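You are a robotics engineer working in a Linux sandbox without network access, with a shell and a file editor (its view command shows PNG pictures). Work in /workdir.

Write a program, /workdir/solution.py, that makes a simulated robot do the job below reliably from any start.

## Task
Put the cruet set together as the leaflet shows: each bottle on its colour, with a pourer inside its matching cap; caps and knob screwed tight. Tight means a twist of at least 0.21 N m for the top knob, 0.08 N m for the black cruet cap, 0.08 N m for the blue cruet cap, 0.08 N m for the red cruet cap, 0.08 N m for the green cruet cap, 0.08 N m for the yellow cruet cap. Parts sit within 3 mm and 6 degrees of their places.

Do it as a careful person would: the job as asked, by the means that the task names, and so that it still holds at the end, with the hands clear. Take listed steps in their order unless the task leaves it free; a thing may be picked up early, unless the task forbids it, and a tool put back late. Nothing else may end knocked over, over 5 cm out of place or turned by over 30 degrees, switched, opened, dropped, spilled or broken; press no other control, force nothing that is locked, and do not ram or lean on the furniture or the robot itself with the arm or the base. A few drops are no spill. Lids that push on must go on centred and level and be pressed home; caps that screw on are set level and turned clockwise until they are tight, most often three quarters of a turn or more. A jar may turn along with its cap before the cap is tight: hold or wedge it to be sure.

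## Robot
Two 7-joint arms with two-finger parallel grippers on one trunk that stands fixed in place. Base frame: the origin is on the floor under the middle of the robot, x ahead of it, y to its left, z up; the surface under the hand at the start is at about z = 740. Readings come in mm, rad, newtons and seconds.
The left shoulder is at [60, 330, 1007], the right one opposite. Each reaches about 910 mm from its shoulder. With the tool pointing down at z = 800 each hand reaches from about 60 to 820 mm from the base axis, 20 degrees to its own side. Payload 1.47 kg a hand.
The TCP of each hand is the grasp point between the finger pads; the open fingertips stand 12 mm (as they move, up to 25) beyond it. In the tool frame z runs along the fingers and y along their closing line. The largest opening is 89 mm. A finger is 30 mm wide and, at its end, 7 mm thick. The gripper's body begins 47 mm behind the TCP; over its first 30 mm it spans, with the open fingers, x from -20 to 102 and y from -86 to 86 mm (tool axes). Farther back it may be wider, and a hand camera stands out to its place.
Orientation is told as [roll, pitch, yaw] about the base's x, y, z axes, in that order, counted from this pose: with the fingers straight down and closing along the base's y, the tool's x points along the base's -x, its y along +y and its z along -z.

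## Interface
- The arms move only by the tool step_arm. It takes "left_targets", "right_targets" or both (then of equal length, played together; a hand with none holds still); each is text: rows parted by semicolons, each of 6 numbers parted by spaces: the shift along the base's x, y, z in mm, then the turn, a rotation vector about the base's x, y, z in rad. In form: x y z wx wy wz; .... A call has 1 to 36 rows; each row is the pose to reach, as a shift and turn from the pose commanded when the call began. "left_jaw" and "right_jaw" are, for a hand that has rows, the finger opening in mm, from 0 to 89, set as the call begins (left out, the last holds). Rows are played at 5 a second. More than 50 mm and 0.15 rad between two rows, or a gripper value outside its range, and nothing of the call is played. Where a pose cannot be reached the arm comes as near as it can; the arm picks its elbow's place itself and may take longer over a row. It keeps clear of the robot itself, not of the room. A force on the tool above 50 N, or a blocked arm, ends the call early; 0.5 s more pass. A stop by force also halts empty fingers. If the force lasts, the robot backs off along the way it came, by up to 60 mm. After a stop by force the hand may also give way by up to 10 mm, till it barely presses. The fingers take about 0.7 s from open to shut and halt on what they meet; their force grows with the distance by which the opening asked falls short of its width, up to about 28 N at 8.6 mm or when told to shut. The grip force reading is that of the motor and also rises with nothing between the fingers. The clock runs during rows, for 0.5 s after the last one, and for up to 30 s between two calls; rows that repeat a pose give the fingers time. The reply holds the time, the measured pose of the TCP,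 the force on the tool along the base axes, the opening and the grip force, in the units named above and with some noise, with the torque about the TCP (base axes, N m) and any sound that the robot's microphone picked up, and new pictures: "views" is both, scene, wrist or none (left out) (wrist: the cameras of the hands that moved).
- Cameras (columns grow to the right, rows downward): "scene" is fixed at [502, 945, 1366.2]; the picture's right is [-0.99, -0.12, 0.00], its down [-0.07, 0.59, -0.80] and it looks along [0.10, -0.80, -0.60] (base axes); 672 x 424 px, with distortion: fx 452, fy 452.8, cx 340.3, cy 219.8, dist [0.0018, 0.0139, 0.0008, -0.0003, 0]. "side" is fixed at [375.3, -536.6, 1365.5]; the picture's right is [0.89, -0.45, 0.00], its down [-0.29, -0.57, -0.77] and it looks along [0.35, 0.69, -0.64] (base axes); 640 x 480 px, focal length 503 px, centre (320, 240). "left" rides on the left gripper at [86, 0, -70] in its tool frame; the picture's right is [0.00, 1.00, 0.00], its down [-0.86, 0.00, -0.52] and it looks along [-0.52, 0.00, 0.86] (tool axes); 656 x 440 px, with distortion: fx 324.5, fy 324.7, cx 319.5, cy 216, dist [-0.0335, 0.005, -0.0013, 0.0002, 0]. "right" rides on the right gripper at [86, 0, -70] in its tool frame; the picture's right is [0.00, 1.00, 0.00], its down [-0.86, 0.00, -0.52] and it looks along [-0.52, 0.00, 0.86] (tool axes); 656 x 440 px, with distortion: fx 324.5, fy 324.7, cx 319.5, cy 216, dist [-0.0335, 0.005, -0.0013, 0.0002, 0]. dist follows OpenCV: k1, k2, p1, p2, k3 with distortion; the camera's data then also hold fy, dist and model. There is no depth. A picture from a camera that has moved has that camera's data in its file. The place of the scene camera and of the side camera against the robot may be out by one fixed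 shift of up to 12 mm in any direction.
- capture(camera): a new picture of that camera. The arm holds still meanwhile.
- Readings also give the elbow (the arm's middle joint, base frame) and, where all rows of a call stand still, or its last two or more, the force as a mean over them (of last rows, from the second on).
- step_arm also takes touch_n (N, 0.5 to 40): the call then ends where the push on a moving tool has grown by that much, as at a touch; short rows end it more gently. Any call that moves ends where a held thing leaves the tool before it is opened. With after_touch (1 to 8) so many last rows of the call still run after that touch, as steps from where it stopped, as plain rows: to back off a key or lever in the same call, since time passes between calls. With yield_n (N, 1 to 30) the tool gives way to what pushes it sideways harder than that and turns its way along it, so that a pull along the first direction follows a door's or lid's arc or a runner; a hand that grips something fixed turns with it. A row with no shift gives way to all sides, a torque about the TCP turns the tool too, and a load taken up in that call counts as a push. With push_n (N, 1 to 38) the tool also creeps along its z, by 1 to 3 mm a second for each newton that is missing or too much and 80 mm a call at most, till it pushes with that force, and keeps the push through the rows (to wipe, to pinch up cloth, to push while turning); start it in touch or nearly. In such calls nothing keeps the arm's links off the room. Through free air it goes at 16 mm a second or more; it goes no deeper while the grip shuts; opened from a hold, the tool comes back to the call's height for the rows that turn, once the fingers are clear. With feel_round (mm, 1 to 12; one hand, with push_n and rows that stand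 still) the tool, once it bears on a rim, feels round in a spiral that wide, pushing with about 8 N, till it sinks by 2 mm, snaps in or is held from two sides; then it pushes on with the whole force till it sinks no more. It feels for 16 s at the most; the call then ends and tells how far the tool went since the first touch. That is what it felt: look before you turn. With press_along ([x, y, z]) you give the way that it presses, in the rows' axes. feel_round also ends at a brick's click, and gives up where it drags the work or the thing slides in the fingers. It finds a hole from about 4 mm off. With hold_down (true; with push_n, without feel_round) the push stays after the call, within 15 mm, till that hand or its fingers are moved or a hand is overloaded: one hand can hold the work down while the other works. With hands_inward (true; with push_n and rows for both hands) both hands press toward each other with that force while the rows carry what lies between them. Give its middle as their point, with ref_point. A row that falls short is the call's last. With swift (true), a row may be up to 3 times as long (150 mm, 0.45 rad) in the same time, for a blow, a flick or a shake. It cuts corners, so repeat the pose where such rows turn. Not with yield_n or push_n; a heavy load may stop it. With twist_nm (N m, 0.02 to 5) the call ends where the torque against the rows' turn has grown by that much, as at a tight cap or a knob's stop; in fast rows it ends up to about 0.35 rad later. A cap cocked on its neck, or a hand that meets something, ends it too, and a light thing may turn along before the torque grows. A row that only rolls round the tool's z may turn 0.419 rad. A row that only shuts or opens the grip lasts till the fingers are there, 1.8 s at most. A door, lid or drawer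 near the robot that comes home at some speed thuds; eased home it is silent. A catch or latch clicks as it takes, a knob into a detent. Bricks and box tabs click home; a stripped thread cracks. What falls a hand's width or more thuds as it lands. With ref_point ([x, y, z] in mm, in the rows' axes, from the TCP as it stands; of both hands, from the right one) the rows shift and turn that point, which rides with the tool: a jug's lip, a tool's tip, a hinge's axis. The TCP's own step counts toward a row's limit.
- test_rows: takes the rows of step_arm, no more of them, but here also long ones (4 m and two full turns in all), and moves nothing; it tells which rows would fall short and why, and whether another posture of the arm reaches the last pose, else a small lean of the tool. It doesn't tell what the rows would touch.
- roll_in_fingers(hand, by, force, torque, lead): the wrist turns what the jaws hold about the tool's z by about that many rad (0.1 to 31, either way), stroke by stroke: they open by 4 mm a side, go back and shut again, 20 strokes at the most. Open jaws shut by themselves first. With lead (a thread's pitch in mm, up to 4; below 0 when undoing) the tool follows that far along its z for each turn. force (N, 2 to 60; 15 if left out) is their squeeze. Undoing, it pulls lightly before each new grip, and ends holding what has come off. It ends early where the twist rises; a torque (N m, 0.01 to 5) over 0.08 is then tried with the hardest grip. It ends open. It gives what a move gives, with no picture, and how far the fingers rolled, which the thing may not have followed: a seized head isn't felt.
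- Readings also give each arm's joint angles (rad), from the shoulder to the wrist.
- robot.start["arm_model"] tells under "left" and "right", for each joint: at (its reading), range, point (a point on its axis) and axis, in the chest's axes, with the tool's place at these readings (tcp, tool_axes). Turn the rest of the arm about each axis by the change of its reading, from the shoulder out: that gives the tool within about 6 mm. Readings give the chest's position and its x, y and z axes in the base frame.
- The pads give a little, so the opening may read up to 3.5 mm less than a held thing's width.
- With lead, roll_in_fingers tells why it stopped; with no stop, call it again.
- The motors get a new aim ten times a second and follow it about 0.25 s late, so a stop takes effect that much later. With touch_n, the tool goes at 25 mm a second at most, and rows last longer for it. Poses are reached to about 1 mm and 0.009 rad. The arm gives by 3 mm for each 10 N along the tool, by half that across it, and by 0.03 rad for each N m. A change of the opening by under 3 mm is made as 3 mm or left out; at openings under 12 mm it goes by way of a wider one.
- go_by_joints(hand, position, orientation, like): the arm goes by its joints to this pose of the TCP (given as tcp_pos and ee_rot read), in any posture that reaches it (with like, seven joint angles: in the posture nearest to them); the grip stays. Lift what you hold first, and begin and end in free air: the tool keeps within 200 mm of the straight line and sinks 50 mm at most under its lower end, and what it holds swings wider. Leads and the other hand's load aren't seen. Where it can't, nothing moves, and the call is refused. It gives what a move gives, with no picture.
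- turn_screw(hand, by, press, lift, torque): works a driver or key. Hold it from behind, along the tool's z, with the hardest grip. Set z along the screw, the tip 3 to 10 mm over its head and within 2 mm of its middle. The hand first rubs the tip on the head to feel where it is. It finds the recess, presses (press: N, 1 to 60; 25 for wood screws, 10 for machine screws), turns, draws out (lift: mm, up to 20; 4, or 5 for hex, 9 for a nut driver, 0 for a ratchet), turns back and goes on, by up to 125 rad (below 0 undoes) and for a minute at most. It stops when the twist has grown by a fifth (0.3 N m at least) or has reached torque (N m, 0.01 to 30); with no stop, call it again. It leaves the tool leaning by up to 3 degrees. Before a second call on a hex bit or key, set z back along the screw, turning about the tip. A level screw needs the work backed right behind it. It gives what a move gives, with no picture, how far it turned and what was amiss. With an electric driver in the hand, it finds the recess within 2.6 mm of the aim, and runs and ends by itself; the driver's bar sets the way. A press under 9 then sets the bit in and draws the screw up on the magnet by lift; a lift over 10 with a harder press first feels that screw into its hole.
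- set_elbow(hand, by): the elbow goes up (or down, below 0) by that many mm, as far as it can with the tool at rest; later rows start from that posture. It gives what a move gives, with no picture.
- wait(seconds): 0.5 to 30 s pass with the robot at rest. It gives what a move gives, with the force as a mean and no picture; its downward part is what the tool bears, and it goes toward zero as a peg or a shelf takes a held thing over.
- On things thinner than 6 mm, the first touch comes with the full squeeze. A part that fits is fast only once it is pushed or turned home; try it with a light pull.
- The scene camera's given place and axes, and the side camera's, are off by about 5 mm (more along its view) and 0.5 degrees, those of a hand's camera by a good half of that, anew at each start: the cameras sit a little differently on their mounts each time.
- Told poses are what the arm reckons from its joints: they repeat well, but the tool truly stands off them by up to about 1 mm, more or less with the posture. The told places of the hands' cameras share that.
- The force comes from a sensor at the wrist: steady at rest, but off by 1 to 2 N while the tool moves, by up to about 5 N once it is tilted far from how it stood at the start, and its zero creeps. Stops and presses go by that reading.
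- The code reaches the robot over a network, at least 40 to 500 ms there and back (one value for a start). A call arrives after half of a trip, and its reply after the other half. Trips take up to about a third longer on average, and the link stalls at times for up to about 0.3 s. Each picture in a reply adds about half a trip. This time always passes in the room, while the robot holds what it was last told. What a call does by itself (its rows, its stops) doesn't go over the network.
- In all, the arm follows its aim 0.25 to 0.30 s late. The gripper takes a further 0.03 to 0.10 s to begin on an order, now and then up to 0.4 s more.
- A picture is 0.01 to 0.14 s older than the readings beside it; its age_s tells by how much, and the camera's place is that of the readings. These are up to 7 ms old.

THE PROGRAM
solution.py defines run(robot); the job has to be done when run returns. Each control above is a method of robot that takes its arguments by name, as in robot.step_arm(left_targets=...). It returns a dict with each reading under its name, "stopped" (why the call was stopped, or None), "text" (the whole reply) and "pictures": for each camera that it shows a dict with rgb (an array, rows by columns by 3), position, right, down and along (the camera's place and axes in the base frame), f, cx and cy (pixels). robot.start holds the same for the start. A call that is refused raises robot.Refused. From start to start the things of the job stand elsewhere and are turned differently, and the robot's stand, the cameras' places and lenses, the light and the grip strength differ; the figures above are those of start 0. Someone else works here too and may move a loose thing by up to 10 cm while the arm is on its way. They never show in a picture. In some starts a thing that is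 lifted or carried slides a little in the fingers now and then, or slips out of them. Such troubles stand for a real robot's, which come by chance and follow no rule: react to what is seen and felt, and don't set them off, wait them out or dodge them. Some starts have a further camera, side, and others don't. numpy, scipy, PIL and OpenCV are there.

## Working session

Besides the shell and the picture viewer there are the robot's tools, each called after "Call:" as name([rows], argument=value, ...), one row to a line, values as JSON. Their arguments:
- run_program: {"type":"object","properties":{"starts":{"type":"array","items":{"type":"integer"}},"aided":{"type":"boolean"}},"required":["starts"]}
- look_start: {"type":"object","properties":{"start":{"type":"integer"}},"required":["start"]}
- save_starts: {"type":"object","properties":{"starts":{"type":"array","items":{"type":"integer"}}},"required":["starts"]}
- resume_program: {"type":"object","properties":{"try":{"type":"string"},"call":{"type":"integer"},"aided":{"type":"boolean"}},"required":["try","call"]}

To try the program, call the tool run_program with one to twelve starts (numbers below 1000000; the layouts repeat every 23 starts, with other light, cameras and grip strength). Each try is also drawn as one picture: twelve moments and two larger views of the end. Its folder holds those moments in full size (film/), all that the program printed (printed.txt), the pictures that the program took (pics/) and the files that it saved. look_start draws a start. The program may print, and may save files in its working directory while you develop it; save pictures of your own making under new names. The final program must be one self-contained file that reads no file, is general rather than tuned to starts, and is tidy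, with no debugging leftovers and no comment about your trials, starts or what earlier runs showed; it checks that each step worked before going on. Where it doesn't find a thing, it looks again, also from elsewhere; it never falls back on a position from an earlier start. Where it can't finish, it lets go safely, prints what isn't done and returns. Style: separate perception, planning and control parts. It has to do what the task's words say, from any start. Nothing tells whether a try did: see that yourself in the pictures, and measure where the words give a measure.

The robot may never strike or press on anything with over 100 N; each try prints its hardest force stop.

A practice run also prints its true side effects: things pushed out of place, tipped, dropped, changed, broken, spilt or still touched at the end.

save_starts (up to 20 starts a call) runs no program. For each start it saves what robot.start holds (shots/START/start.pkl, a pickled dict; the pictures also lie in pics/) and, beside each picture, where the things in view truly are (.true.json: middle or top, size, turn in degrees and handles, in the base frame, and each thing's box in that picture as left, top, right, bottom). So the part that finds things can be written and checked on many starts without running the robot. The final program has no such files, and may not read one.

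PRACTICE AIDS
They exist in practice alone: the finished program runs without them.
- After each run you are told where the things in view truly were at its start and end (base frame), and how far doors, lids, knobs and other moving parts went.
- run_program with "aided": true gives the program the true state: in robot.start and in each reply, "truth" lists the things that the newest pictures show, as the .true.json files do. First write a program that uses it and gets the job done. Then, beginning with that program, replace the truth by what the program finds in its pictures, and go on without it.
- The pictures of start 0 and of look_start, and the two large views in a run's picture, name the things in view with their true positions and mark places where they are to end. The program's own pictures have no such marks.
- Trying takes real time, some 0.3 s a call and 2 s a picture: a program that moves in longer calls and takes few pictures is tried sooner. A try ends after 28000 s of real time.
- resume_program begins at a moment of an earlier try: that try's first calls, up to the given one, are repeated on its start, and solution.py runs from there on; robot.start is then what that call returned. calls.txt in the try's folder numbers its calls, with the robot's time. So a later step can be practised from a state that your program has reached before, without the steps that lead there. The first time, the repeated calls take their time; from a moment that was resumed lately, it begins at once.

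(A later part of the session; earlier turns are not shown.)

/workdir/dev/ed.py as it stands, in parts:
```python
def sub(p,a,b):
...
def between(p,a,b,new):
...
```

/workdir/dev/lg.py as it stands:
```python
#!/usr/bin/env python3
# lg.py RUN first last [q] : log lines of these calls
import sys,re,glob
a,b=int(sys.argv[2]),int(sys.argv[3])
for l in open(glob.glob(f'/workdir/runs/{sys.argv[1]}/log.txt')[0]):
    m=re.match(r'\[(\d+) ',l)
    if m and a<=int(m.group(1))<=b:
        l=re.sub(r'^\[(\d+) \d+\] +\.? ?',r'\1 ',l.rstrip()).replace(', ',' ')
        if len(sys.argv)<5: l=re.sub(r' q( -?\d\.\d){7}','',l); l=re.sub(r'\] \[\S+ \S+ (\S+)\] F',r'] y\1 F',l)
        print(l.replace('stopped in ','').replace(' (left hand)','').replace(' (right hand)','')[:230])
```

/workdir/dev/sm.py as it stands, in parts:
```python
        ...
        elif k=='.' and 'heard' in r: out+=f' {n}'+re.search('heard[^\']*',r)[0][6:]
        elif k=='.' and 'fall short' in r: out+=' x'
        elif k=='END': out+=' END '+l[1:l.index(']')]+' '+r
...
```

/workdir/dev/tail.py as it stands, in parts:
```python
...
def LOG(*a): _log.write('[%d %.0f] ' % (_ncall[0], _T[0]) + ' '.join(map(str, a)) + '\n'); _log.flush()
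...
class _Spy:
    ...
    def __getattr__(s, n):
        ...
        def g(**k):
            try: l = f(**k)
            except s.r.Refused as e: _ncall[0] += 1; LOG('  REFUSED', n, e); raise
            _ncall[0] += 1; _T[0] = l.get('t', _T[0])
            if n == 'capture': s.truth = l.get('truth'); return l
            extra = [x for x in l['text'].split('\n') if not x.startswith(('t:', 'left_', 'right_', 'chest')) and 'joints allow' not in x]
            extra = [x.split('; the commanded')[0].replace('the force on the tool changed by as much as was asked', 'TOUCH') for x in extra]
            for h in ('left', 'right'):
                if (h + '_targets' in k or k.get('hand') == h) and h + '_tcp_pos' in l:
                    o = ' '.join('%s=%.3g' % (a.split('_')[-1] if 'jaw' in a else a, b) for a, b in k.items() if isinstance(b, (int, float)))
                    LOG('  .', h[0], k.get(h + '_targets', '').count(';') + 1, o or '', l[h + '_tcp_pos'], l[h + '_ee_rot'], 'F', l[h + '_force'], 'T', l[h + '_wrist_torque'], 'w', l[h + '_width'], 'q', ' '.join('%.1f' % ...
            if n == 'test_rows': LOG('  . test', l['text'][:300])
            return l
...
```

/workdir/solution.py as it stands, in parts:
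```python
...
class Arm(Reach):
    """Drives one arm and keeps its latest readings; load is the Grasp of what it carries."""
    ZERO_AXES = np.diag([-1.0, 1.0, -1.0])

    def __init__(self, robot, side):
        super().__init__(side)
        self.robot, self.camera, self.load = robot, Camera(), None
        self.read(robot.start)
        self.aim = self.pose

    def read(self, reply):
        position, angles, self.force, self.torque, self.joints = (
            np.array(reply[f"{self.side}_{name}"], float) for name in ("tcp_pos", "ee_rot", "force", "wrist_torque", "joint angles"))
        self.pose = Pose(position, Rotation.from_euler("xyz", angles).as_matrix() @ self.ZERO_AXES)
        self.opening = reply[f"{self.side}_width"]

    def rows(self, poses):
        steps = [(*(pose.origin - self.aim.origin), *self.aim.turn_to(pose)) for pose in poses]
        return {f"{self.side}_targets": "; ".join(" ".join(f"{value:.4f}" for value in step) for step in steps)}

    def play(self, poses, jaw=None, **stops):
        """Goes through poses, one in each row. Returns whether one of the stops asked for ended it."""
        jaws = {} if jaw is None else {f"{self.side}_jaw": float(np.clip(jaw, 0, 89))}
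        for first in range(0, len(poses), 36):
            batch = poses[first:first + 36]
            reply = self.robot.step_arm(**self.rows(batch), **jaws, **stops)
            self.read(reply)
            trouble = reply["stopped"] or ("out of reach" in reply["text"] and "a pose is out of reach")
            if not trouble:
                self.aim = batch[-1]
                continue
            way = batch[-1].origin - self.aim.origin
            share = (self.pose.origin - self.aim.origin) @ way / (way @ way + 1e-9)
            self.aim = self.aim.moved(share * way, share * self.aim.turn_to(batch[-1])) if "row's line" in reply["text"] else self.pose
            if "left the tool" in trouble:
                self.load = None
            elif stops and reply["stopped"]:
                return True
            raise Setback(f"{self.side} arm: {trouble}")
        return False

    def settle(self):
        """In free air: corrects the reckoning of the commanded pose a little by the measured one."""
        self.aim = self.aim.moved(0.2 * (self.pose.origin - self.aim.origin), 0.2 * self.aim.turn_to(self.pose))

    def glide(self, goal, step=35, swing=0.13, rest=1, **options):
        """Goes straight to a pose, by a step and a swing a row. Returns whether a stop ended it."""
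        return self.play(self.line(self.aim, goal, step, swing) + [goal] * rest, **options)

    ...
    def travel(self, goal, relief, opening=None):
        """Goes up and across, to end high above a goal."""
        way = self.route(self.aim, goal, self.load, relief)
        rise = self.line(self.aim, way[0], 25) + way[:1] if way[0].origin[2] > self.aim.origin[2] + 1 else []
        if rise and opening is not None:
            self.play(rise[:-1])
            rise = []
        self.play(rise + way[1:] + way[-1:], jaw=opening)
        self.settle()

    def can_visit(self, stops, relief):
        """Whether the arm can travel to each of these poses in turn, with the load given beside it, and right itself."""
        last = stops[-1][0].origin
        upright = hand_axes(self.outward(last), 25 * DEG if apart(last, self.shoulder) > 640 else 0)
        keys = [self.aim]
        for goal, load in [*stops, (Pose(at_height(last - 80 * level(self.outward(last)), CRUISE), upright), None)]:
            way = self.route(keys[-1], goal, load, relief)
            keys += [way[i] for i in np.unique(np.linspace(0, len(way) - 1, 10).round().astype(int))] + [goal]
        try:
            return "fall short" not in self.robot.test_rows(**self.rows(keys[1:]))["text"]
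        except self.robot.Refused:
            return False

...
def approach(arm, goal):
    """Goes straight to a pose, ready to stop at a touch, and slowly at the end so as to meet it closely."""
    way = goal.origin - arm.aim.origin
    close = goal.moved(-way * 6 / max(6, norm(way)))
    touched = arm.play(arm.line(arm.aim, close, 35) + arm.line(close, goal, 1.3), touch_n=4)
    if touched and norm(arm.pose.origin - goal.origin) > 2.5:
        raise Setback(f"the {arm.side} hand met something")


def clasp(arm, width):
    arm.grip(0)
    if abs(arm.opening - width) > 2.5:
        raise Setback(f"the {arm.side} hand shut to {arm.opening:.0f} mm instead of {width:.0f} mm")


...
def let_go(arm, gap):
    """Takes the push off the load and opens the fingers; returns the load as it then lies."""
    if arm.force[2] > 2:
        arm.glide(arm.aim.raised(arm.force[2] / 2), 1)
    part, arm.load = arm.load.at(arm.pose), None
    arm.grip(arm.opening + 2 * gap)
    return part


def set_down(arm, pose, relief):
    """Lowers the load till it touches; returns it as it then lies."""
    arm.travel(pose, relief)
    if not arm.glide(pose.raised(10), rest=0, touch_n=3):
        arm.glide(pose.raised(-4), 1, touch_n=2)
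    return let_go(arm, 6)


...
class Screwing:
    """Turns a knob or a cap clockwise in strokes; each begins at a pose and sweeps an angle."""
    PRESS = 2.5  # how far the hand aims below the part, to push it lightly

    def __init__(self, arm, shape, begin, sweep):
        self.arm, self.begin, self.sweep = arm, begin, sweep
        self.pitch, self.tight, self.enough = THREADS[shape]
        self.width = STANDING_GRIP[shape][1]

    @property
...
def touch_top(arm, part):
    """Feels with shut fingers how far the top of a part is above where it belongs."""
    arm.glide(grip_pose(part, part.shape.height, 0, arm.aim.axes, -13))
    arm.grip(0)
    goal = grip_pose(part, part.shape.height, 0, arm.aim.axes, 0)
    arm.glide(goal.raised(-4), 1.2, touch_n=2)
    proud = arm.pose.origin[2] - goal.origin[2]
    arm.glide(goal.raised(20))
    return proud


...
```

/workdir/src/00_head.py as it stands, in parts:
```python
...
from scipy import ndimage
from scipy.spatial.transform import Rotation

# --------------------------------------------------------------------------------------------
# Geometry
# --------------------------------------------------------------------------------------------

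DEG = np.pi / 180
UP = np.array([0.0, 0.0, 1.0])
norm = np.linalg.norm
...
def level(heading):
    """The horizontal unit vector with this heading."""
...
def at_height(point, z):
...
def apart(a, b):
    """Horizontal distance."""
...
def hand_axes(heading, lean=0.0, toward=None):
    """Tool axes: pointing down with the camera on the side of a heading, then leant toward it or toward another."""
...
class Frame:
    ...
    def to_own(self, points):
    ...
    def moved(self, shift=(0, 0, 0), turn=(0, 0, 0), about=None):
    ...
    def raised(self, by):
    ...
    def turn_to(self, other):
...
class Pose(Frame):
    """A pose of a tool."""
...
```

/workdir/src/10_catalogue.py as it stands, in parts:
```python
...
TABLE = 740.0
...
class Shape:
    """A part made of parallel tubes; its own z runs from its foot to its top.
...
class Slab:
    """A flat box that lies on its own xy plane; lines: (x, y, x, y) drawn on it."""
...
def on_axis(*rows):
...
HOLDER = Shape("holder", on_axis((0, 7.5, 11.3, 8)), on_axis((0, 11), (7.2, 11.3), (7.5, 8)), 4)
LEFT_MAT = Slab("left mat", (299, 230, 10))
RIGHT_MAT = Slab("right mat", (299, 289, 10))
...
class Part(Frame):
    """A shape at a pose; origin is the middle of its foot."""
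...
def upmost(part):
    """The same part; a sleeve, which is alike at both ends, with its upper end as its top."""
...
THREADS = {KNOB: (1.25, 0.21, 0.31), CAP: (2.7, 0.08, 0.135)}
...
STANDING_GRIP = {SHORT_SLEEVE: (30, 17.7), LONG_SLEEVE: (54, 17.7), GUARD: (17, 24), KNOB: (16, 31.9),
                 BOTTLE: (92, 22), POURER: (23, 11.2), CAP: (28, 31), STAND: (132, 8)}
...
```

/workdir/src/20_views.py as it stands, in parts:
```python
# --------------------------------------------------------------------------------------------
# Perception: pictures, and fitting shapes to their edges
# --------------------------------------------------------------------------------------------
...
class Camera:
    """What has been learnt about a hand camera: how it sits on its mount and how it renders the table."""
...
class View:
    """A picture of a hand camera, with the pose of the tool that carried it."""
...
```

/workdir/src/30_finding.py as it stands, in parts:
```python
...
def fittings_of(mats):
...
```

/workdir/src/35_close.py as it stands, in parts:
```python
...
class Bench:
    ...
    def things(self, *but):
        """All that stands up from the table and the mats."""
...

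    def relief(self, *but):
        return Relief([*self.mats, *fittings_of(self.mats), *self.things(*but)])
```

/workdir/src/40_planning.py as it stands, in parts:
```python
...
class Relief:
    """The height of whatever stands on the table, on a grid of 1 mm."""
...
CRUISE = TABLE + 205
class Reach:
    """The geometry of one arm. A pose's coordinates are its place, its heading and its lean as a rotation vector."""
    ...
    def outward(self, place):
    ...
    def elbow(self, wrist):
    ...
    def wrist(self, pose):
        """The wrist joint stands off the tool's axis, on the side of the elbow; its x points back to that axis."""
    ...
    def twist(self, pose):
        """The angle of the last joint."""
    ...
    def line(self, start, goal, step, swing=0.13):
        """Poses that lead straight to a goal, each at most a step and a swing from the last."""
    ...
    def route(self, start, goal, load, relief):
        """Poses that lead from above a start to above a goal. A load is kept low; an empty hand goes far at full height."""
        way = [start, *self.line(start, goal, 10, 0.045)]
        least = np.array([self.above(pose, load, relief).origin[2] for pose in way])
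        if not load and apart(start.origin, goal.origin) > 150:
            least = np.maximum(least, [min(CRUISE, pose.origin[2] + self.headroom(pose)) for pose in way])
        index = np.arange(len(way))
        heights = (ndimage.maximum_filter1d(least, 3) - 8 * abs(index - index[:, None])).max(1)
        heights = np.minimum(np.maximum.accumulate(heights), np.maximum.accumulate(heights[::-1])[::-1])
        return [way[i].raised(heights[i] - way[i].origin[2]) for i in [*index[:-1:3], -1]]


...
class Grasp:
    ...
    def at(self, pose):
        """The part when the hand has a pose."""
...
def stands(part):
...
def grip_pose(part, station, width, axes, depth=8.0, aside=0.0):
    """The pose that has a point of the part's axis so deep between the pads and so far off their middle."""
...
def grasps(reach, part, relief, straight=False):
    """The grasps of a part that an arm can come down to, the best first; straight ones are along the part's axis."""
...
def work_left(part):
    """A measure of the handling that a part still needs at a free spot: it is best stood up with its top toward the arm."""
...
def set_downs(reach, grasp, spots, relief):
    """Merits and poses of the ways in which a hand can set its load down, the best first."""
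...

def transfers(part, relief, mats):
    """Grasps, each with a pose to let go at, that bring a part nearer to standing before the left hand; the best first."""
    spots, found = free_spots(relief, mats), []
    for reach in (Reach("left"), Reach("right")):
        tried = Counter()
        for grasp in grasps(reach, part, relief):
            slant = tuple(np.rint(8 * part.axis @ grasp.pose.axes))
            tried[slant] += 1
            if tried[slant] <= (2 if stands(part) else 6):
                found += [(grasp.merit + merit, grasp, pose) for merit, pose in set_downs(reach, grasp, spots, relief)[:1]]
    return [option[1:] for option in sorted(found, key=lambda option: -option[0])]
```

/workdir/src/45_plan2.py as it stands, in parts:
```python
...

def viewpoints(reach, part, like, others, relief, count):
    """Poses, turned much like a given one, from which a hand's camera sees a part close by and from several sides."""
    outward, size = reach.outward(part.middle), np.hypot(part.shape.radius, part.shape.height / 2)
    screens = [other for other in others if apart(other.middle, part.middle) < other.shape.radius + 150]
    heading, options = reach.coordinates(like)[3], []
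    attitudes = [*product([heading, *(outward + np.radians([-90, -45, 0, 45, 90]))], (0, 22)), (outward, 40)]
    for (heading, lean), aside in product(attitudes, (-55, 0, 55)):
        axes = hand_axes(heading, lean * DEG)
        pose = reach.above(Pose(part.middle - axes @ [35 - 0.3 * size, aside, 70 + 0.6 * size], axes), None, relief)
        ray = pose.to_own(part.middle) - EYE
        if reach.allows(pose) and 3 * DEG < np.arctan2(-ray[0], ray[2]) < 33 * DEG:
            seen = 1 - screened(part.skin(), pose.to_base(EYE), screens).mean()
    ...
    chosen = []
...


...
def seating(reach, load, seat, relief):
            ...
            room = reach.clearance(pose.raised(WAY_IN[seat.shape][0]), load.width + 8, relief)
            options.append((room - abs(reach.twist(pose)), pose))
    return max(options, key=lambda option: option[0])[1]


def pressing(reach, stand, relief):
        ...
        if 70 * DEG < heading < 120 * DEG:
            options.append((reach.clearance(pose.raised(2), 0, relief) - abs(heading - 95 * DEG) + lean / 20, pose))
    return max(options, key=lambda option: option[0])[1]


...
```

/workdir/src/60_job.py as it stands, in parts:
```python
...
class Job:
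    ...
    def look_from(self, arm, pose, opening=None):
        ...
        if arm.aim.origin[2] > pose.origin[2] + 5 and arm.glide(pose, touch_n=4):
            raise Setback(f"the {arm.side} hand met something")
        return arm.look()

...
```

```bash
cd /workdir && grep -v ' test ' runs/021_start1/log.txt | sed -E 's/ F \[.* q / q /' | cut -c1-220; grep ' test ' runs/021_start1/log.txt | grep -o '(row [0-9]*: [^;]*' | sed 's/(row [0-9]*: //' | sort | uniq -c
```

```text
[1 4]   . l 1  [429.9, 330.3, 979.7] [0.0, -0.006, -3.141] q 0.0 -0.3 -0.0 2.3 -0.0 1.1 0.0 
[2 8]   . r 1  [429.7, -329.7, 980.1] [-0.003, 0.0, -3.138] q 0.0 -0.3 -0.0 2.3 -0.0 1.1 0.0 
[3 11]   . l 9  [329.7, 520.0, 951.3] [0.0, 0.005, -2.529] q -0.3 -0.5 -0.3 2.5 -0.1 1.1 0.1 
[4 14]   . r 13  [400.0, -5.2, 945.1] [0.0, -0.002, -2.381] q 0.4 0.0 0.4 2.1 -0.0 1.0 0.0 
[5 16]   . r 5  [400.3, -5.6, 829.5] [0.0, -0.002, -2.383] q 0.4 0.2 0.4 2.2 -0.1 0.7 0.1 
[6 17]   . r 1 by=300 [400.4, -5.6, 829.9] [0.0, -0.002, -2.383] q 0.4 0.2 0.4 2.2 -0.1 0.7 0.1 ['right hand out of reach, approached as far as the arm can: row 1']
[6 17] ELBOW [154.8, -269.0, 1282.0] [ 140.3 -253.5 1283.6]
[24 17] MAP right -35: -180+_0.0 -160+a1.4 -140+a1.3 -120+a1.1 -100+a1.0 -80+a0.8 -60+a0.7 -40+a0.5 -20+a0.2 0+a0.0 20+a0.2 40+a0.5 60+a0.7 80+a0.8 100+a1.0 120+a1.1 140+a1.3 160+a1.4
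[42 17] MAP right 30: -180+_3.1 -160+_2.9 -140+_2.7 -120+a2.5 -100+a2.3 -80+a2.1 -60+a1.9 -40+a1.7 -20+a1.4 0+_0.0 20+a1.4 40+a1.7 60+a1.9 80+a2.1 100+a2.3 120+a2.5 140+_2.7 160+_2.9
[60 17] MAP right 38: -180+_3.1 -160+_2.9 -140+_2.7 -120+a2.5 -100+a2.3 -80+a2.2 -60+a2.1 -40+a2.0 -20+_2.0 0+_3.1 20+_2.0 40+a2.0 60+a2.1 80+a2.2 100+a2.3 120+a2.5 140+_2.7 160+_2.9
[78 17] MAP right 46: -180+_3.1 -160+_2.9 -140+_2.7 -120+a2.5 -100+a2.4 -80+a2.3 -60+a2.3 -40+a2.3 -20+_2.4 0+_3.1 20+_2.4 40+a2.3 60+a2.3 80+a2.3 100+a2.4 120+a2.5 140+_2.7 160+_2.9
[96 17] MAP right 52: -180+_3.1 -160+_2.9 -140+_2.7 -120+a2.5 -100+a2.4 -80+a2.4 -60+a2.4 -40+_2.4 -20+_2.6 0+_3.1 20+_2.6 40+_2.4 60+a2.4 80+a2.4 100+a2.4 120+a2.5 140+_2.7 160+_2.9
[114 17] MAP right 58: -180+_3.1 -160+_2.9 -140+_2.7 -120+a2.5 -100+a2.5 -80+_2.4 -60+_2.5 -40+_2.6 -20+_2.8 0+_3.1 20+_2.8 40+_2.6 60+_2.5 80+_2.4 100+a2.5 120+a2.5 140+_2.7 160+_2.9
[115 65]   . r 25  [329.8, -521.5, 950.1] [0.005, -0.002, 2.524] q -0.3 -0.5 -0.3 2.5 -0.1 1.1 0.1 
[116 66]   . r 1 by=300 [329.9, -521.1, 950.2] [0.007, 0.0, 2.526] q -0.3 -0.5 -0.3 2.5 -0.1 1.1 0.1 ['right hand out of reach, approached as far as the arm can: row 1']
[116 66] ELBOW [-29.9, -315.1, 1290.2] [  -7.9 -282.4 1293.2]
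[117 71]   . l 20  [400.3, -5.2, 945.1] [0.0, 0.002, 2.365] q 0.4 0.1 0.4 2.1 -0.0 1.0 0.0 
[118 73]   . l 5  [399.9, -5.8, 830.1] [0.0, 0.002, 2.365] q 0.4 0.2 0.4 2.2 -0.1 0.7 0.1 
[119 74]   . l 1 by=300 [400.1, -5.7, 830.4] [0.0, 0.002, 2.365] q 0.4 0.2 0.4 2.2 -0.1 0.7 0.1 ['left hand out of reach, approached as far as the arm can: row 1']
[119 74] ELBOW [159.0, 266.1, 1280.1] [ 142.5  248.6 1281.5]
[137 74] MAP left -35: -180+_0.0 -160+a1.4 -140+a1.3 -120+a1.1 -100+a1.0 -80+a0.8 -60+a0.7 -40+a0.5 -20+a0.2 0+a0.0 20+a0.2 40+a0.5 60+a0.7 80+a0.8 100+a1.0 120+a1.1 140+a1.3 160+a1.4
[155 74] MAP left 30: -180+_3.1 -160+_2.9 -140+_2.7 -120+a2.5 -100+a2.3 -80+a2.1 -60+a1.9 -40+a1.6 -20+a1.3 0+_0.0 20+a1.3 40+a1.6 60+a1.9 80+a2.1 100+a2.3 120+a2.5 140+_2.7 160+_2.9
[173 74] MAP left 38: -180+_3.1 -160+_2.9 -140+_2.7 -120+a2.5 -100+a2.3 -80+a2.2 -60+a2.1 -40+a2.0 -20+_2.0 0+_3.1 20+_2.0 40+a2.0 60+a2.1 80+a2.2 100+a2.3 120+a2.5 140+_2.7 160+_2.9
[191 74] MAP left 46: -180+_3.1 -160+_2.9 -140+_2.7 -120+a2.5 -100+a2.4 -80+a2.3 -60+a2.2 -40+a2.3 -20+_2.4 0+_3.1 20+_2.4 40+a2.3 60+a2.2 80+a2.3 100+a2.4 120+a2.5 140+_2.7 160+_2.9
[209 74] MAP left 52: -180+_3.1 -160+_2.9 -140+_2.7 -120+a2.5 -100+a2.4 -80+a2.4 -60+a2.4 -40+_2.4 -20+_2.6 0+_3.1 20+_2.6 40+_2.4 60+a2.4 80+a2.4 100+a2.4 120+a2.5 140+_2.7 160+_2.9
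[227 74] MAP left 58: -180+_3.1 -160+_2.8 -140+_2.7 -120+a2.5 -100+a2.5 -80+_2.4 -60+_2.4 -40+_2.5 -20+_2.8 0+_3.1 20+_2.8 40+_2.5 60+_2.4 80+_2.4 100+a2.5 120+a2.5 140+_2.7 160+_2.8
[228 123]   . l 26  [330.0, 520.3, 949.7] [0.0, 0.005, -2.529] q -0.3 -0.5 -0.3 2.5 -0.1 1.1 0.1 
[229 124]   . l 1 by=300 [330.1, 520.0, 949.7] [0.0, 0.007, -2.529] q -0.3 -0.5 -0.3 2.5 -0.1 1.1 0.1 ['left hand out of reach, approached as far as the arm can: row 1']
[229 124] ELBOW [-31.1, 313.9, 1289.9] [  -9.5  281.1 1292.6]
[229 124] END cpu 8
```

```bash
cd /workdir && cat > /tmp/e.py <<'EOF'
exec(open('/workdir/dev/ed.py').read())
sub('src/00_head.py','''from scipy.spatial.transform import Rotation
''','''from scipy.spatial.transform import Rotation


class Setback(Exception):
    """A step did not work out."""

''')
sub('src/10_catalogue.py','''LEFT_MAT = Slab(''','''KEEP_OUT = Shape("keep-out zone", on_axis((0, 165, 170, 0)), on_axis((0, 170)), 0, spacing=50)
LEFT_MAT = Slab(''')
# planning
sub('src/40_planning.py','''        way = [start, *self.line(start, goal, 10, 0.045)]''','''        way = [start, *self.line(start, goal, 7.5, 0.034)]''')
sub('src/40_planning.py','''(ndimage.maximum_filter1d(least, 3) - 8 * abs(index - index[:, None])).max(1)''','''(ndimage.maximum_filter1d(least, 5) - 6 * abs(index - index[:, None])).max(1)''')
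sub('src/40_planning.py','''        return [way[i].raised(heights[i] - way[i].origin[2]) for i in [*index[:-1:3], -1]]''','''        rows = (index % 4 == 0) | (index == index[-1]) | (np.gradient(heights) < -1.8)
        return [way[i].raised(heights[i] - way[i].origin[2]) for i in index[rows]]''')
sub('src/40_planning.py','''"""Poses that lead from above a start to above a goal. A load is kept low; an empty hand goes far at full height."""''','''"""Poses that lead from above a start to above a goal, closely spaced where they descend.

        A load is kept low; an empty hand goes far at full height.
        """''')
between('src/40_planning.py','def transfers',None,'''def transfers(part, relief, spots, at_hand):
    """Grasps, each with a pose to let go at, that bring a part to one of the spots and nearer to standing.

    The best come first, with a preference for the side that is at hand.
    """
    found = []
    for reach in (Reach("left"), Reach("right")):
        tried = Counter()
        for grasp in grasps(reach, part, relief):
            slant = tuple(np.rint(8 * part.axis @ grasp.pose.axes))
            tried[slant] += 1
            if tried[slant] > (2 if stands(part) else 6):
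                continue
            for merit, pose in set_downs(reach, grasp, spots, relief)[:3]:
                after = upmost(grasp.at(pose))
                if work_left(after) < work_left(part) - 1 or apart(after.middle, part.middle) > 30:
                    found.append((grasp.merit + merit + 1.5 * (reach.side == at_hand), grasp, pose))
    return [option[1:] for option in sorted(found, key=lambda option: -option[0])]


''')
sub('src/45_plan2.py','''def viewpoints(''','''def best_pose(options, purpose):
    """The best of several poses, each given after its merit."""
    if not options:
        raise Setback(f"there is no way to {purpose}")
    return max(options, key=lambda option: option[0])[1]


def viewpoints(''')
sub('src/45_plan2.py','''            options.append((room - abs(reach.twist(pose)), pose))
    return max(options, key=lambda option: option[0])[1]''','''            options.append((room - abs(reach.twist(pose)), pose))
    return best_pose(options, f"reach the seat of the {seat.name}")''')
sub('src/45_plan2.py','''lean / 20, pose))
    return max(options, key=lambda option: option[0])[1]''','''lean / 20, pose))
    return best_pose(options, "hold the stand")''')
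sub('src/45_plan2.py','''abs(reach.twist(pose)), pose))
    return max(options, key=lambda option: option[0])[1]''','''abs(reach.twist(pose)), pose))
    return best_pose(options, "turn the guard")''')
sub('src/35_close.py','''    def relief(self, *but):
        return Relief([*self.mats, *fittings_of(self.mats), *self.things(*but)])''','''    def relief(self, *but, keep_off=None):
        """The heights of everything, and of a wide zone round a place that is to be kept off."""
        zones = [] if keep_off is None else [Part(KEEP_OUT, at_height(keep_off, TABLE))]
        return Relief([*self.mats, *fittings_of(self.mats), *self.things(*but), *zones])''')
EOF
python3 /tmp/e.py
cat > src/50_arm.py <<'EOF'
# --------------------------------------------------------------------------------------------
# Control: one arm
# --------------------------------------------------------------------------------------------

class Arm(Reach):
    """Drives one arm and keeps its latest readings; load is the Grasp of what it carries."""
    ZERO_AXES = np.diag([-1.0, 1.0, -1.0])

    def __init__(self, robot, side):
        super().__init__(side)
        self.robot, self.camera, self.load = robot, Camera(), None
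        self.read(robot.start)
        self.aim = self.pose
        place = np.array([330, 520 * np.sign(self.shoulder[1]), 970])
        self.parked = Pose(place, hand_axes(self.outward(place)))

    def read(self, reply):
        names = "tcp_pos", "ee_rot", "force", "wrist_torque", "joint angles", "elbow"
        position, angles, self.force, self.torque, self.joints, elbow = (np.array(reply[f"{self.side}_{name}"], float) for name in names)
        self.pose = Pose(position, Rotation.from_euler("xyz", angles).as_matrix() @ self.ZERO_AXES)
        self.opening, self.squeeze, self.elbow_height = reply[f"{self.side}_width"], reply[f"{self.side}_grip_force"], elbow[2]

    def rows(self, poses):
        steps = [(*(pose.origin - self.aim.origin), *self.aim.turn_to(pose)) for pose in poses]
        return {f"{self.side}_targets": "; ".join(" ".join(f"{value:.4f}" for value in step) for step in steps)}

    def play(self, poses, jaw=None, **stops):
        """Goes through poses, one in each row. Returns whether one of the stops asked for ended it."""
        jaws = {} if jaw is None else {f"{self.side}_jaw": float(np.clip(jaw, 0, 89))}
        for first in range(0, len(poses), 36):
            batch = poses[first:first + 36]
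            reply = self.robot.step_arm(**self.rows(batch), **jaws, **stops)
            self.read(reply)
            trouble = reply["stopped"] or ("out of reach" in reply["text"] and "a pose is out of reach")
            self.aim = self.part_way(batch[-1]) if "row's line" in reply["text"] else self.pose if trouble else batch[-1]
            self.check_load()
            if stops and reply["stopped"]:
                return True
            if trouble:
                raise Setback(f"{self.side} arm: {trouble.split(';')[0]}")
        return False

    def part_way(self, goal):
        """The pose on the way to a goal that is nearest to where the hand is."""
        way = goal.origin - self.aim.origin
        share = (self.pose.origin - self.aim.origin) @ way / (way @ way + 1e-9)
        return self.aim.moved(share * way, share * self.aim.turn_to(goal))

    def check_load(self):
        if self.load and abs(self.opening - self.load.width) > 3.5:
            name = self.load.part.name
            self.load = replace(self.load, width=self.opening) if self.opening > 5 and self.squeeze > 8 else None
            raise Setback(f"the {name} slipped")

    def settle(self):
        """In free air: corrects the reckoning of the commanded pose a little by the measured one."""
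        self.aim = self.aim.moved(0.2 * (self.pose.origin - self.aim.origin), 0.2 * self.aim.turn_to(self.pose))

    def glide(self, goal, step=35, swing=0.13, rest=1, **options):
        """Goes straight to a pose, by a step and a swing a row. Returns whether a stop ended it."""
        return self.play(self.line(self.aim, goal, step, swing) + [goal] * rest, **options)

    def grip(self, opening):
        self.play([self.aim], jaw=opening)

    def travel(self, goal, relief, opening=None):
        """Goes up and across, to end high above a goal."""
        way = self.route(self.aim, goal, self.load, relief)
        rise = self.line(self.aim, way[0], 25) + way[:1] if way[0].origin[2] > self.aim.origin[2] + 1 else []
        if rise and opening is not None:
            self.play(rise[:-1])
            rise = []
        self.play(rise + way[1:] + way[-1:], jaw=opening)
        self.settle()

    def can_visit(self, stops, relief):
        """Whether the arm can travel to each of these poses in turn, with the load given beside it, and right itself."""
        last = stops[-1][0].origin
        upright = hand_axes(self.outward(last), 25 * DEG if apart(last, self.shoulder) > 640 else 0)
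        keys = [self.aim]
        for goal, load in [*stops, (Pose(at_height(last - 80 * level(self.outward(last)), CRUISE), upright), None)]:
            way = self.route(keys[-1], goal, load, relief)
            keys += [way[i] for i in np.unique(np.linspace(0, len(way) - 1, 10).round().astype(int))] + [goal]
        try:
            return "fall short" not in self.robot.test_rows(**self.rows(keys[1:]))["text"]
        except self.robot.Refused:
            return False

    def raise_elbow(self):
        """The elbow sinks to one side over many moves; this brings it back up, where the planning expects it."""
        sunk = self.elbow(self.wrist(self.pose).origin)[2] - self.elbow_height
        if sunk > 15:
            self.read(self.robot.set_elbow(hand=self.side, by=float(sunk)))
            self.settle()

    @property
    def wound_up(self):
        return abs(self.joints[2]) > 1.0 or abs(self.joints[4]) > 1.5

    def home(self):
        """Parks in the posture from which all joints can turn equally far both ways."""
        angles = Rotation.from_matrix(self.parked.axes @ self.ZERO_AXES).as_euler("xyz")
        self.read(self.robot.go_by_joints(hand=self.side, position=self.parked.origin.tolist(), orientation=angles.tolist(),
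                                          like=[-0.3, -0.5, -0.3, 2.5, -0.1, 1.1, 0.1]))
        self.aim = self.pose

    def park(self, relief):
        if apart(self.pose.origin, self.parked.origin) > 10:
            self.travel(self.parked, relief)
        if self.wound_up:
            self.home()

    def look(self):
        picture = self.robot.capture(camera=self.side)["pictures"][self.side]
        return View(picture, self.pose.origin, self.pose.axes, self.opening, self.camera)


EOF
cat > src/55_skills.py <<'EOF'
# --------------------------------------------------------------------------------------------
# Control: taking, inserting and screwing
# --------------------------------------------------------------------------------------------

def approach(arm, goal):
    """Goes straight to a pose, ready to stop at a touch, and slowly at the end so as to meet it closely."""
    way = goal.origin - arm.aim.origin
    close = goal.moved(-way * 6 / max(6, norm(way)))
    touched = arm.play(arm.line(arm.aim, close, 35) + arm.line(close, goal, 1.3), touch_n=4)
    if touched and norm(arm.pose.origin - goal.origin) > 2.5:
        raise Setback(f"the {arm.side} hand met something")


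def lower(arm, goal, slow_from, near):
    """Lowers the hand to a little below a goal, or till it touches; returns how far above the goal it ended.

    A touch that is not near the goal counts only if a harder push gets no further.
    """
    if arm.aim.origin[2] > goal.origin[2] + slow_from and arm.glide(goal.raised(slow_from), rest=0, touch_n=4):
        return arm.pose.origin[2] - goal.origin[2]
    height = np.inf
    for force in (2.5, 5, 6, 6):
        touched = arm.glide(goal.raised(-4), 1.3, touch_n=force)
        before, height = height, arm.pose.origin[2] - goal.origin[2]
        if not touched or height < near or height > before - 1.5:
            break
    return height


def clasp(arm, width):
    arm.grip(0)
    if abs(arm.opening - width) > 2.5:
        raise Setback(f"the {arm.side} hand shut to {arm.opening:.0f} mm instead of {width:.0f} mm")


def pick(arm, grasp, relief):
    arm.travel(grasp.pose, relief, grasp.opening)
    approach(arm, grasp.pose)
    clasp(arm, grasp.width)
    miss = grasp.pose.to_own(arm.pose.origin) * [1, 0, 1]
    arm.load = replace(grasp, pose=grasp.pose.moved(grasp.pose.axes @ miss))
    arm.glide(arm.aim.raised(25), 8, rest=0)


def let_go(arm, gap):
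    """Takes the push off the load and opens the fingers; returns the load as it then lies."""
    if arm.force[2] > 2:
        arm.glide(arm.aim.raised(arm.force[2] / 2), 1)
    part, arm.load = arm.load.at(arm.pose), None
    arm.grip(arm.opening + 2 * gap)
    return part


def set_down(arm, pose, relief):
    """Lowers the load till it touches; returns it as it then lies."""
    arm.travel(pose, relief)
    height = lower(arm, pose, 16, 3)
    if height > 15:
        raise Setback(f"the {arm.load.part.name} met something")
    return let_go(arm, 6).raised(-height)


def withdraw(arm):
    """Draws the load a little way up; returns whether it came, and goes back if it is caught."""
    start = arm.aim
    caught = arm.glide(start.raised(10), 2, touch_n=3.5) and arm.force[2] < -3
    if caught:
        arm.glide(start, 2)
    return not caught


class Screwing:
    """Turns a knob or a cap clockwise in strokes; each begins at a pose and sweeps an angle."""
    PRESS = 2.5  # how far the hand aims below the part, to push it lightly

    def __init__(self, arm, shape, begin, sweep):
        self.arm, self.begin, self.sweep = arm, begin, sweep
        self.pitch, self.tight, self.enough = THREADS[shape]
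        self.width = STANDING_GRIP[shape][1]
        self.idle = 0.0

    @property
    def turned(self):
        return self.arm.twist(self.begin) - self.arm.twist(self.arm.aim)

    @property
    def torque(self):
        return self.arm.torque[2] - self.idle

    def pose(self, angle, press):
        return self.begin.moved(-UP * (press + self.pitch * angle / (2 * np.pi)), -UP * angle)

    def take(self):
        self.arm.glide(self.begin, swing=0.38)
        self.idle = self.arm.torque[2]
        clasp(self.arm, self.width)
        self.arm.glide(self.pose(0, self.PRESS), rest=0)

    def leave(self):
        end = self.pose(self.turned, 0)
        self.arm.glide(end, rest=0, jaw=self.width + 7)
        self.begin = replace(self.begin, origin=end.origin)

    def run_down(self, turns, torque):
        """Turns briskly till the part resists with a torque, by so many turns at most."""
        for _ in range(int(np.ceil(turns * 2 * np.pi / self.sweep))):
            self.take()
            seated = self.arm.glide(self.pose(self.sweep, self.PRESS), swing=0.25, rest=0, twist_nm=torque)
            self.leave()
            if seated:
                return

    def tighten(self, strokes):
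        """Turns slowly, and then bit by bit, up to the torque aimed at; returns whether the part is tight."""
        for _ in range(strokes):
            self.take()
            self.arm.glide(self.pose(self.sweep, self.PRESS), swing=0.05, twist_nm=0.4 * self.enough)
            borne = self.torque
            while borne < self.enough and self.turned < self.sweep - 0.01:
                self.arm.glide(self.pose(min(self.sweep, self.turned + 0.06), self.PRESS))
                borne = max(borne, self.torque)
            self.leave()
            LOG('BORNE', borne)
            if borne >= 1.25 * self.tight:
                return True
        return False


def touch_top(arm, part):
    """Feels with shut fingers how far the top of a part is above where it belongs."""
    goal = grip_pose(part, part.shape.height, 0, arm.aim.axes, 0.9)
    arm.glide(goal.raised(14), 7)
    arm.grip(0)
    arm.glide(goal.raised(-4), 1.3, touch_n=2)
    proud = arm.pose.origin[2] - goal.origin[2]
    arm.glide(goal.raised(20), rest=0)
    LOG('PROUD', proud)
    return proud


EOF
dev/lg.py 020_start7 148 205 | grep -v view | cut -c1-150 | tail -32
```

```text
175 l 1  [421.1 201.3 912.1] y-1.185 F [-2.5 1.8 7.0] T [-0.11 0.03 0.01] w 31.5
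176 l 19 twist_nm=0.08 [420.8 200.6 911.1] y0.499 F [-0.3 -0.4 5.9] T [-0.02 0.13 0.06] w 31.5
177 l 1 jaw=38.9 [421.0 201.6 910.7] y0.499 F [-0.3 0.2 0.1] T [-0.04 -0.05 0.02] w 39.1
178 l 14  [420.5 201.4 910.6] y-1.183 F [-0.1 0.4 0.2] T [-0.08 -0.01 0.02] w 39.1
179 l 1 jaw=0 [421.0 201.7 910.9] y-1.185 F [-1.3 0.4 0.6] T [-0.08 0.01 0.01] w 31.5
180 l 1  [421.0 201.7 910.9] y-1.185 F [-3.5 1.4 6.8] T [-0.09 0.09 -0.01] w 31.5
181 l 19 twist_nm=0.08 [420.7 200.3 910.0] y0.497 F [-4.7 -0.9 6.6] T [-0.05 0.06 0.06] w 31.5
182 l 1 jaw=38.9 [421.1 200.7 909.9] y0.497 F [-0.1 0.3 0.0] T [-0.06 -0.01 0.01] w 38.8
183 l 14  [420.8 200.7 909.6] y-1.185 F [0.0 0.5 -0.1] T [-0.1 0.01 0.02] w 38.8
184 l 1 jaw=0 [421.0 201.1 909.8] y-1.186 F [1.3 1.1 0.2] T [-0.13 -0.01 0.03] w 31.9
185 l 1  [421.0 201.1 909.8] y-1.185 F [-2.8 2.1 7.0] T [-0.08 0.07 0.0] w 31.9
186 l 19 twist_nm=0.08 [420.9 200.8 908.9] y0.501 F [-2.7 2.4 6.5] T [-0.06 0.06 0.06] w 31.9
187 l 1 jaw=38.9 [421.2 200.9 908.7] y0.501 F [-0.2 0.3 0.0] T [-0.07 -0.02 0.02] w 38.8
188 l 14  [420.7 200.9 908.5] y-1.187 F [-0.3 0.4 0.3] T [-0.09 -0.03 0.02] w 38.8
189 l 1 jaw=0 [421.1 201.1 908.7] y-1.187 F [0.6 1.2 0.0] T [-0.12 -0.07 0.03] w 31.5
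190 l 1  [421.1 201.1 908.7] y-1.187 F [-1.6 1.6 4.6] T [-0.13 0.03 0.04] w 31.5
191 l 19 twist_nm=0.08 [421.1 201.1 908.5] y-2.003 F [-1.0 0.6 1.5] T [0.13 0.17 -0.11] w 31.5 ['row 5: the torque grew by the amount asked']
192 l 1 jaw=38.9 [421.0 201.1 908.5] y-2.002 F [0.0 0.2 0.0] T [-0.05 0.0 0.03] w 38.4
193 l 4  [421.4 201.2 908.5] y-1.187 F [-0.2 0.3 0.1] T [-0.05 -0.03 0.01] w 38.4
194 l 1 jaw=0 [421.1 201.1 908.5] y-1.189 F [-2.3 0.1 1.1] T [0.05 -0.06 0.01] w 31.5
195 l 1  [421.2 201.1 908.5] y-1.189 F [-2.2 0.9 6.2] T [-0.15 0.22 0.07] w 31.5
196 l 4  [421.6 201.2 908.3] y-1.423 F [-3.3 0.1 5.5] T [-0.02 0.14 0.14] w 31.5
197 l 3  [421.8 201.0 908.2] y-1.592 F [-1.6 0.8 3.7] T [-0.17 0.15 0.26] w 31.5
198 l 2  [421.8 201.1 908.2] y-1.653 F [-2.9 0.3 5.8] T [-0.11 0.12 0.28] w 31.2
199 l 2  [422.0 201.4 908.2] y-1.698 F [-1.9 1.0 4.4] T [0.03 -0.06 0.32] w 31.2
200 l 1 jaw=38.9 [421.8 201.3 908.5] y-1.709 F [0.0 0.7 -0.1] T [-0.12 0.0 0.02] w 39.1
201 l 2  [421.6 201.0 942.1] y-1.709 F [-0.2 0.5 -0.2] T [-0.08 -0.03 0.02] w 39.1
202 l 1 jaw=0 [421.7 201.0 942.1] y-1.709 F [0.0 0.6 -0.1] T [-0.09 -0.01 0.02] w 0.0
203 l 16 touch_n=2 [422.0 200.8 928.2] y-1.709 F [-0.4 0.3 0.5] T [-0.04 -0.04 0.02] w 0.0 ['row 15: TOUCH']
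204 l 2  [421.7 201.4 948.9] y-1.709 F [-0.1 0.5 -0.2] T [-0.1 -0.01 0.01] w 0.0
204 BORNE 0.31 PROUD -0.7999999999997272
205 l 13  [330.7 520.3 950.4] y-2.529 F [-0.2 0.4 -0.1] T [-0.08 -0.02 0.02] w 0.0
```

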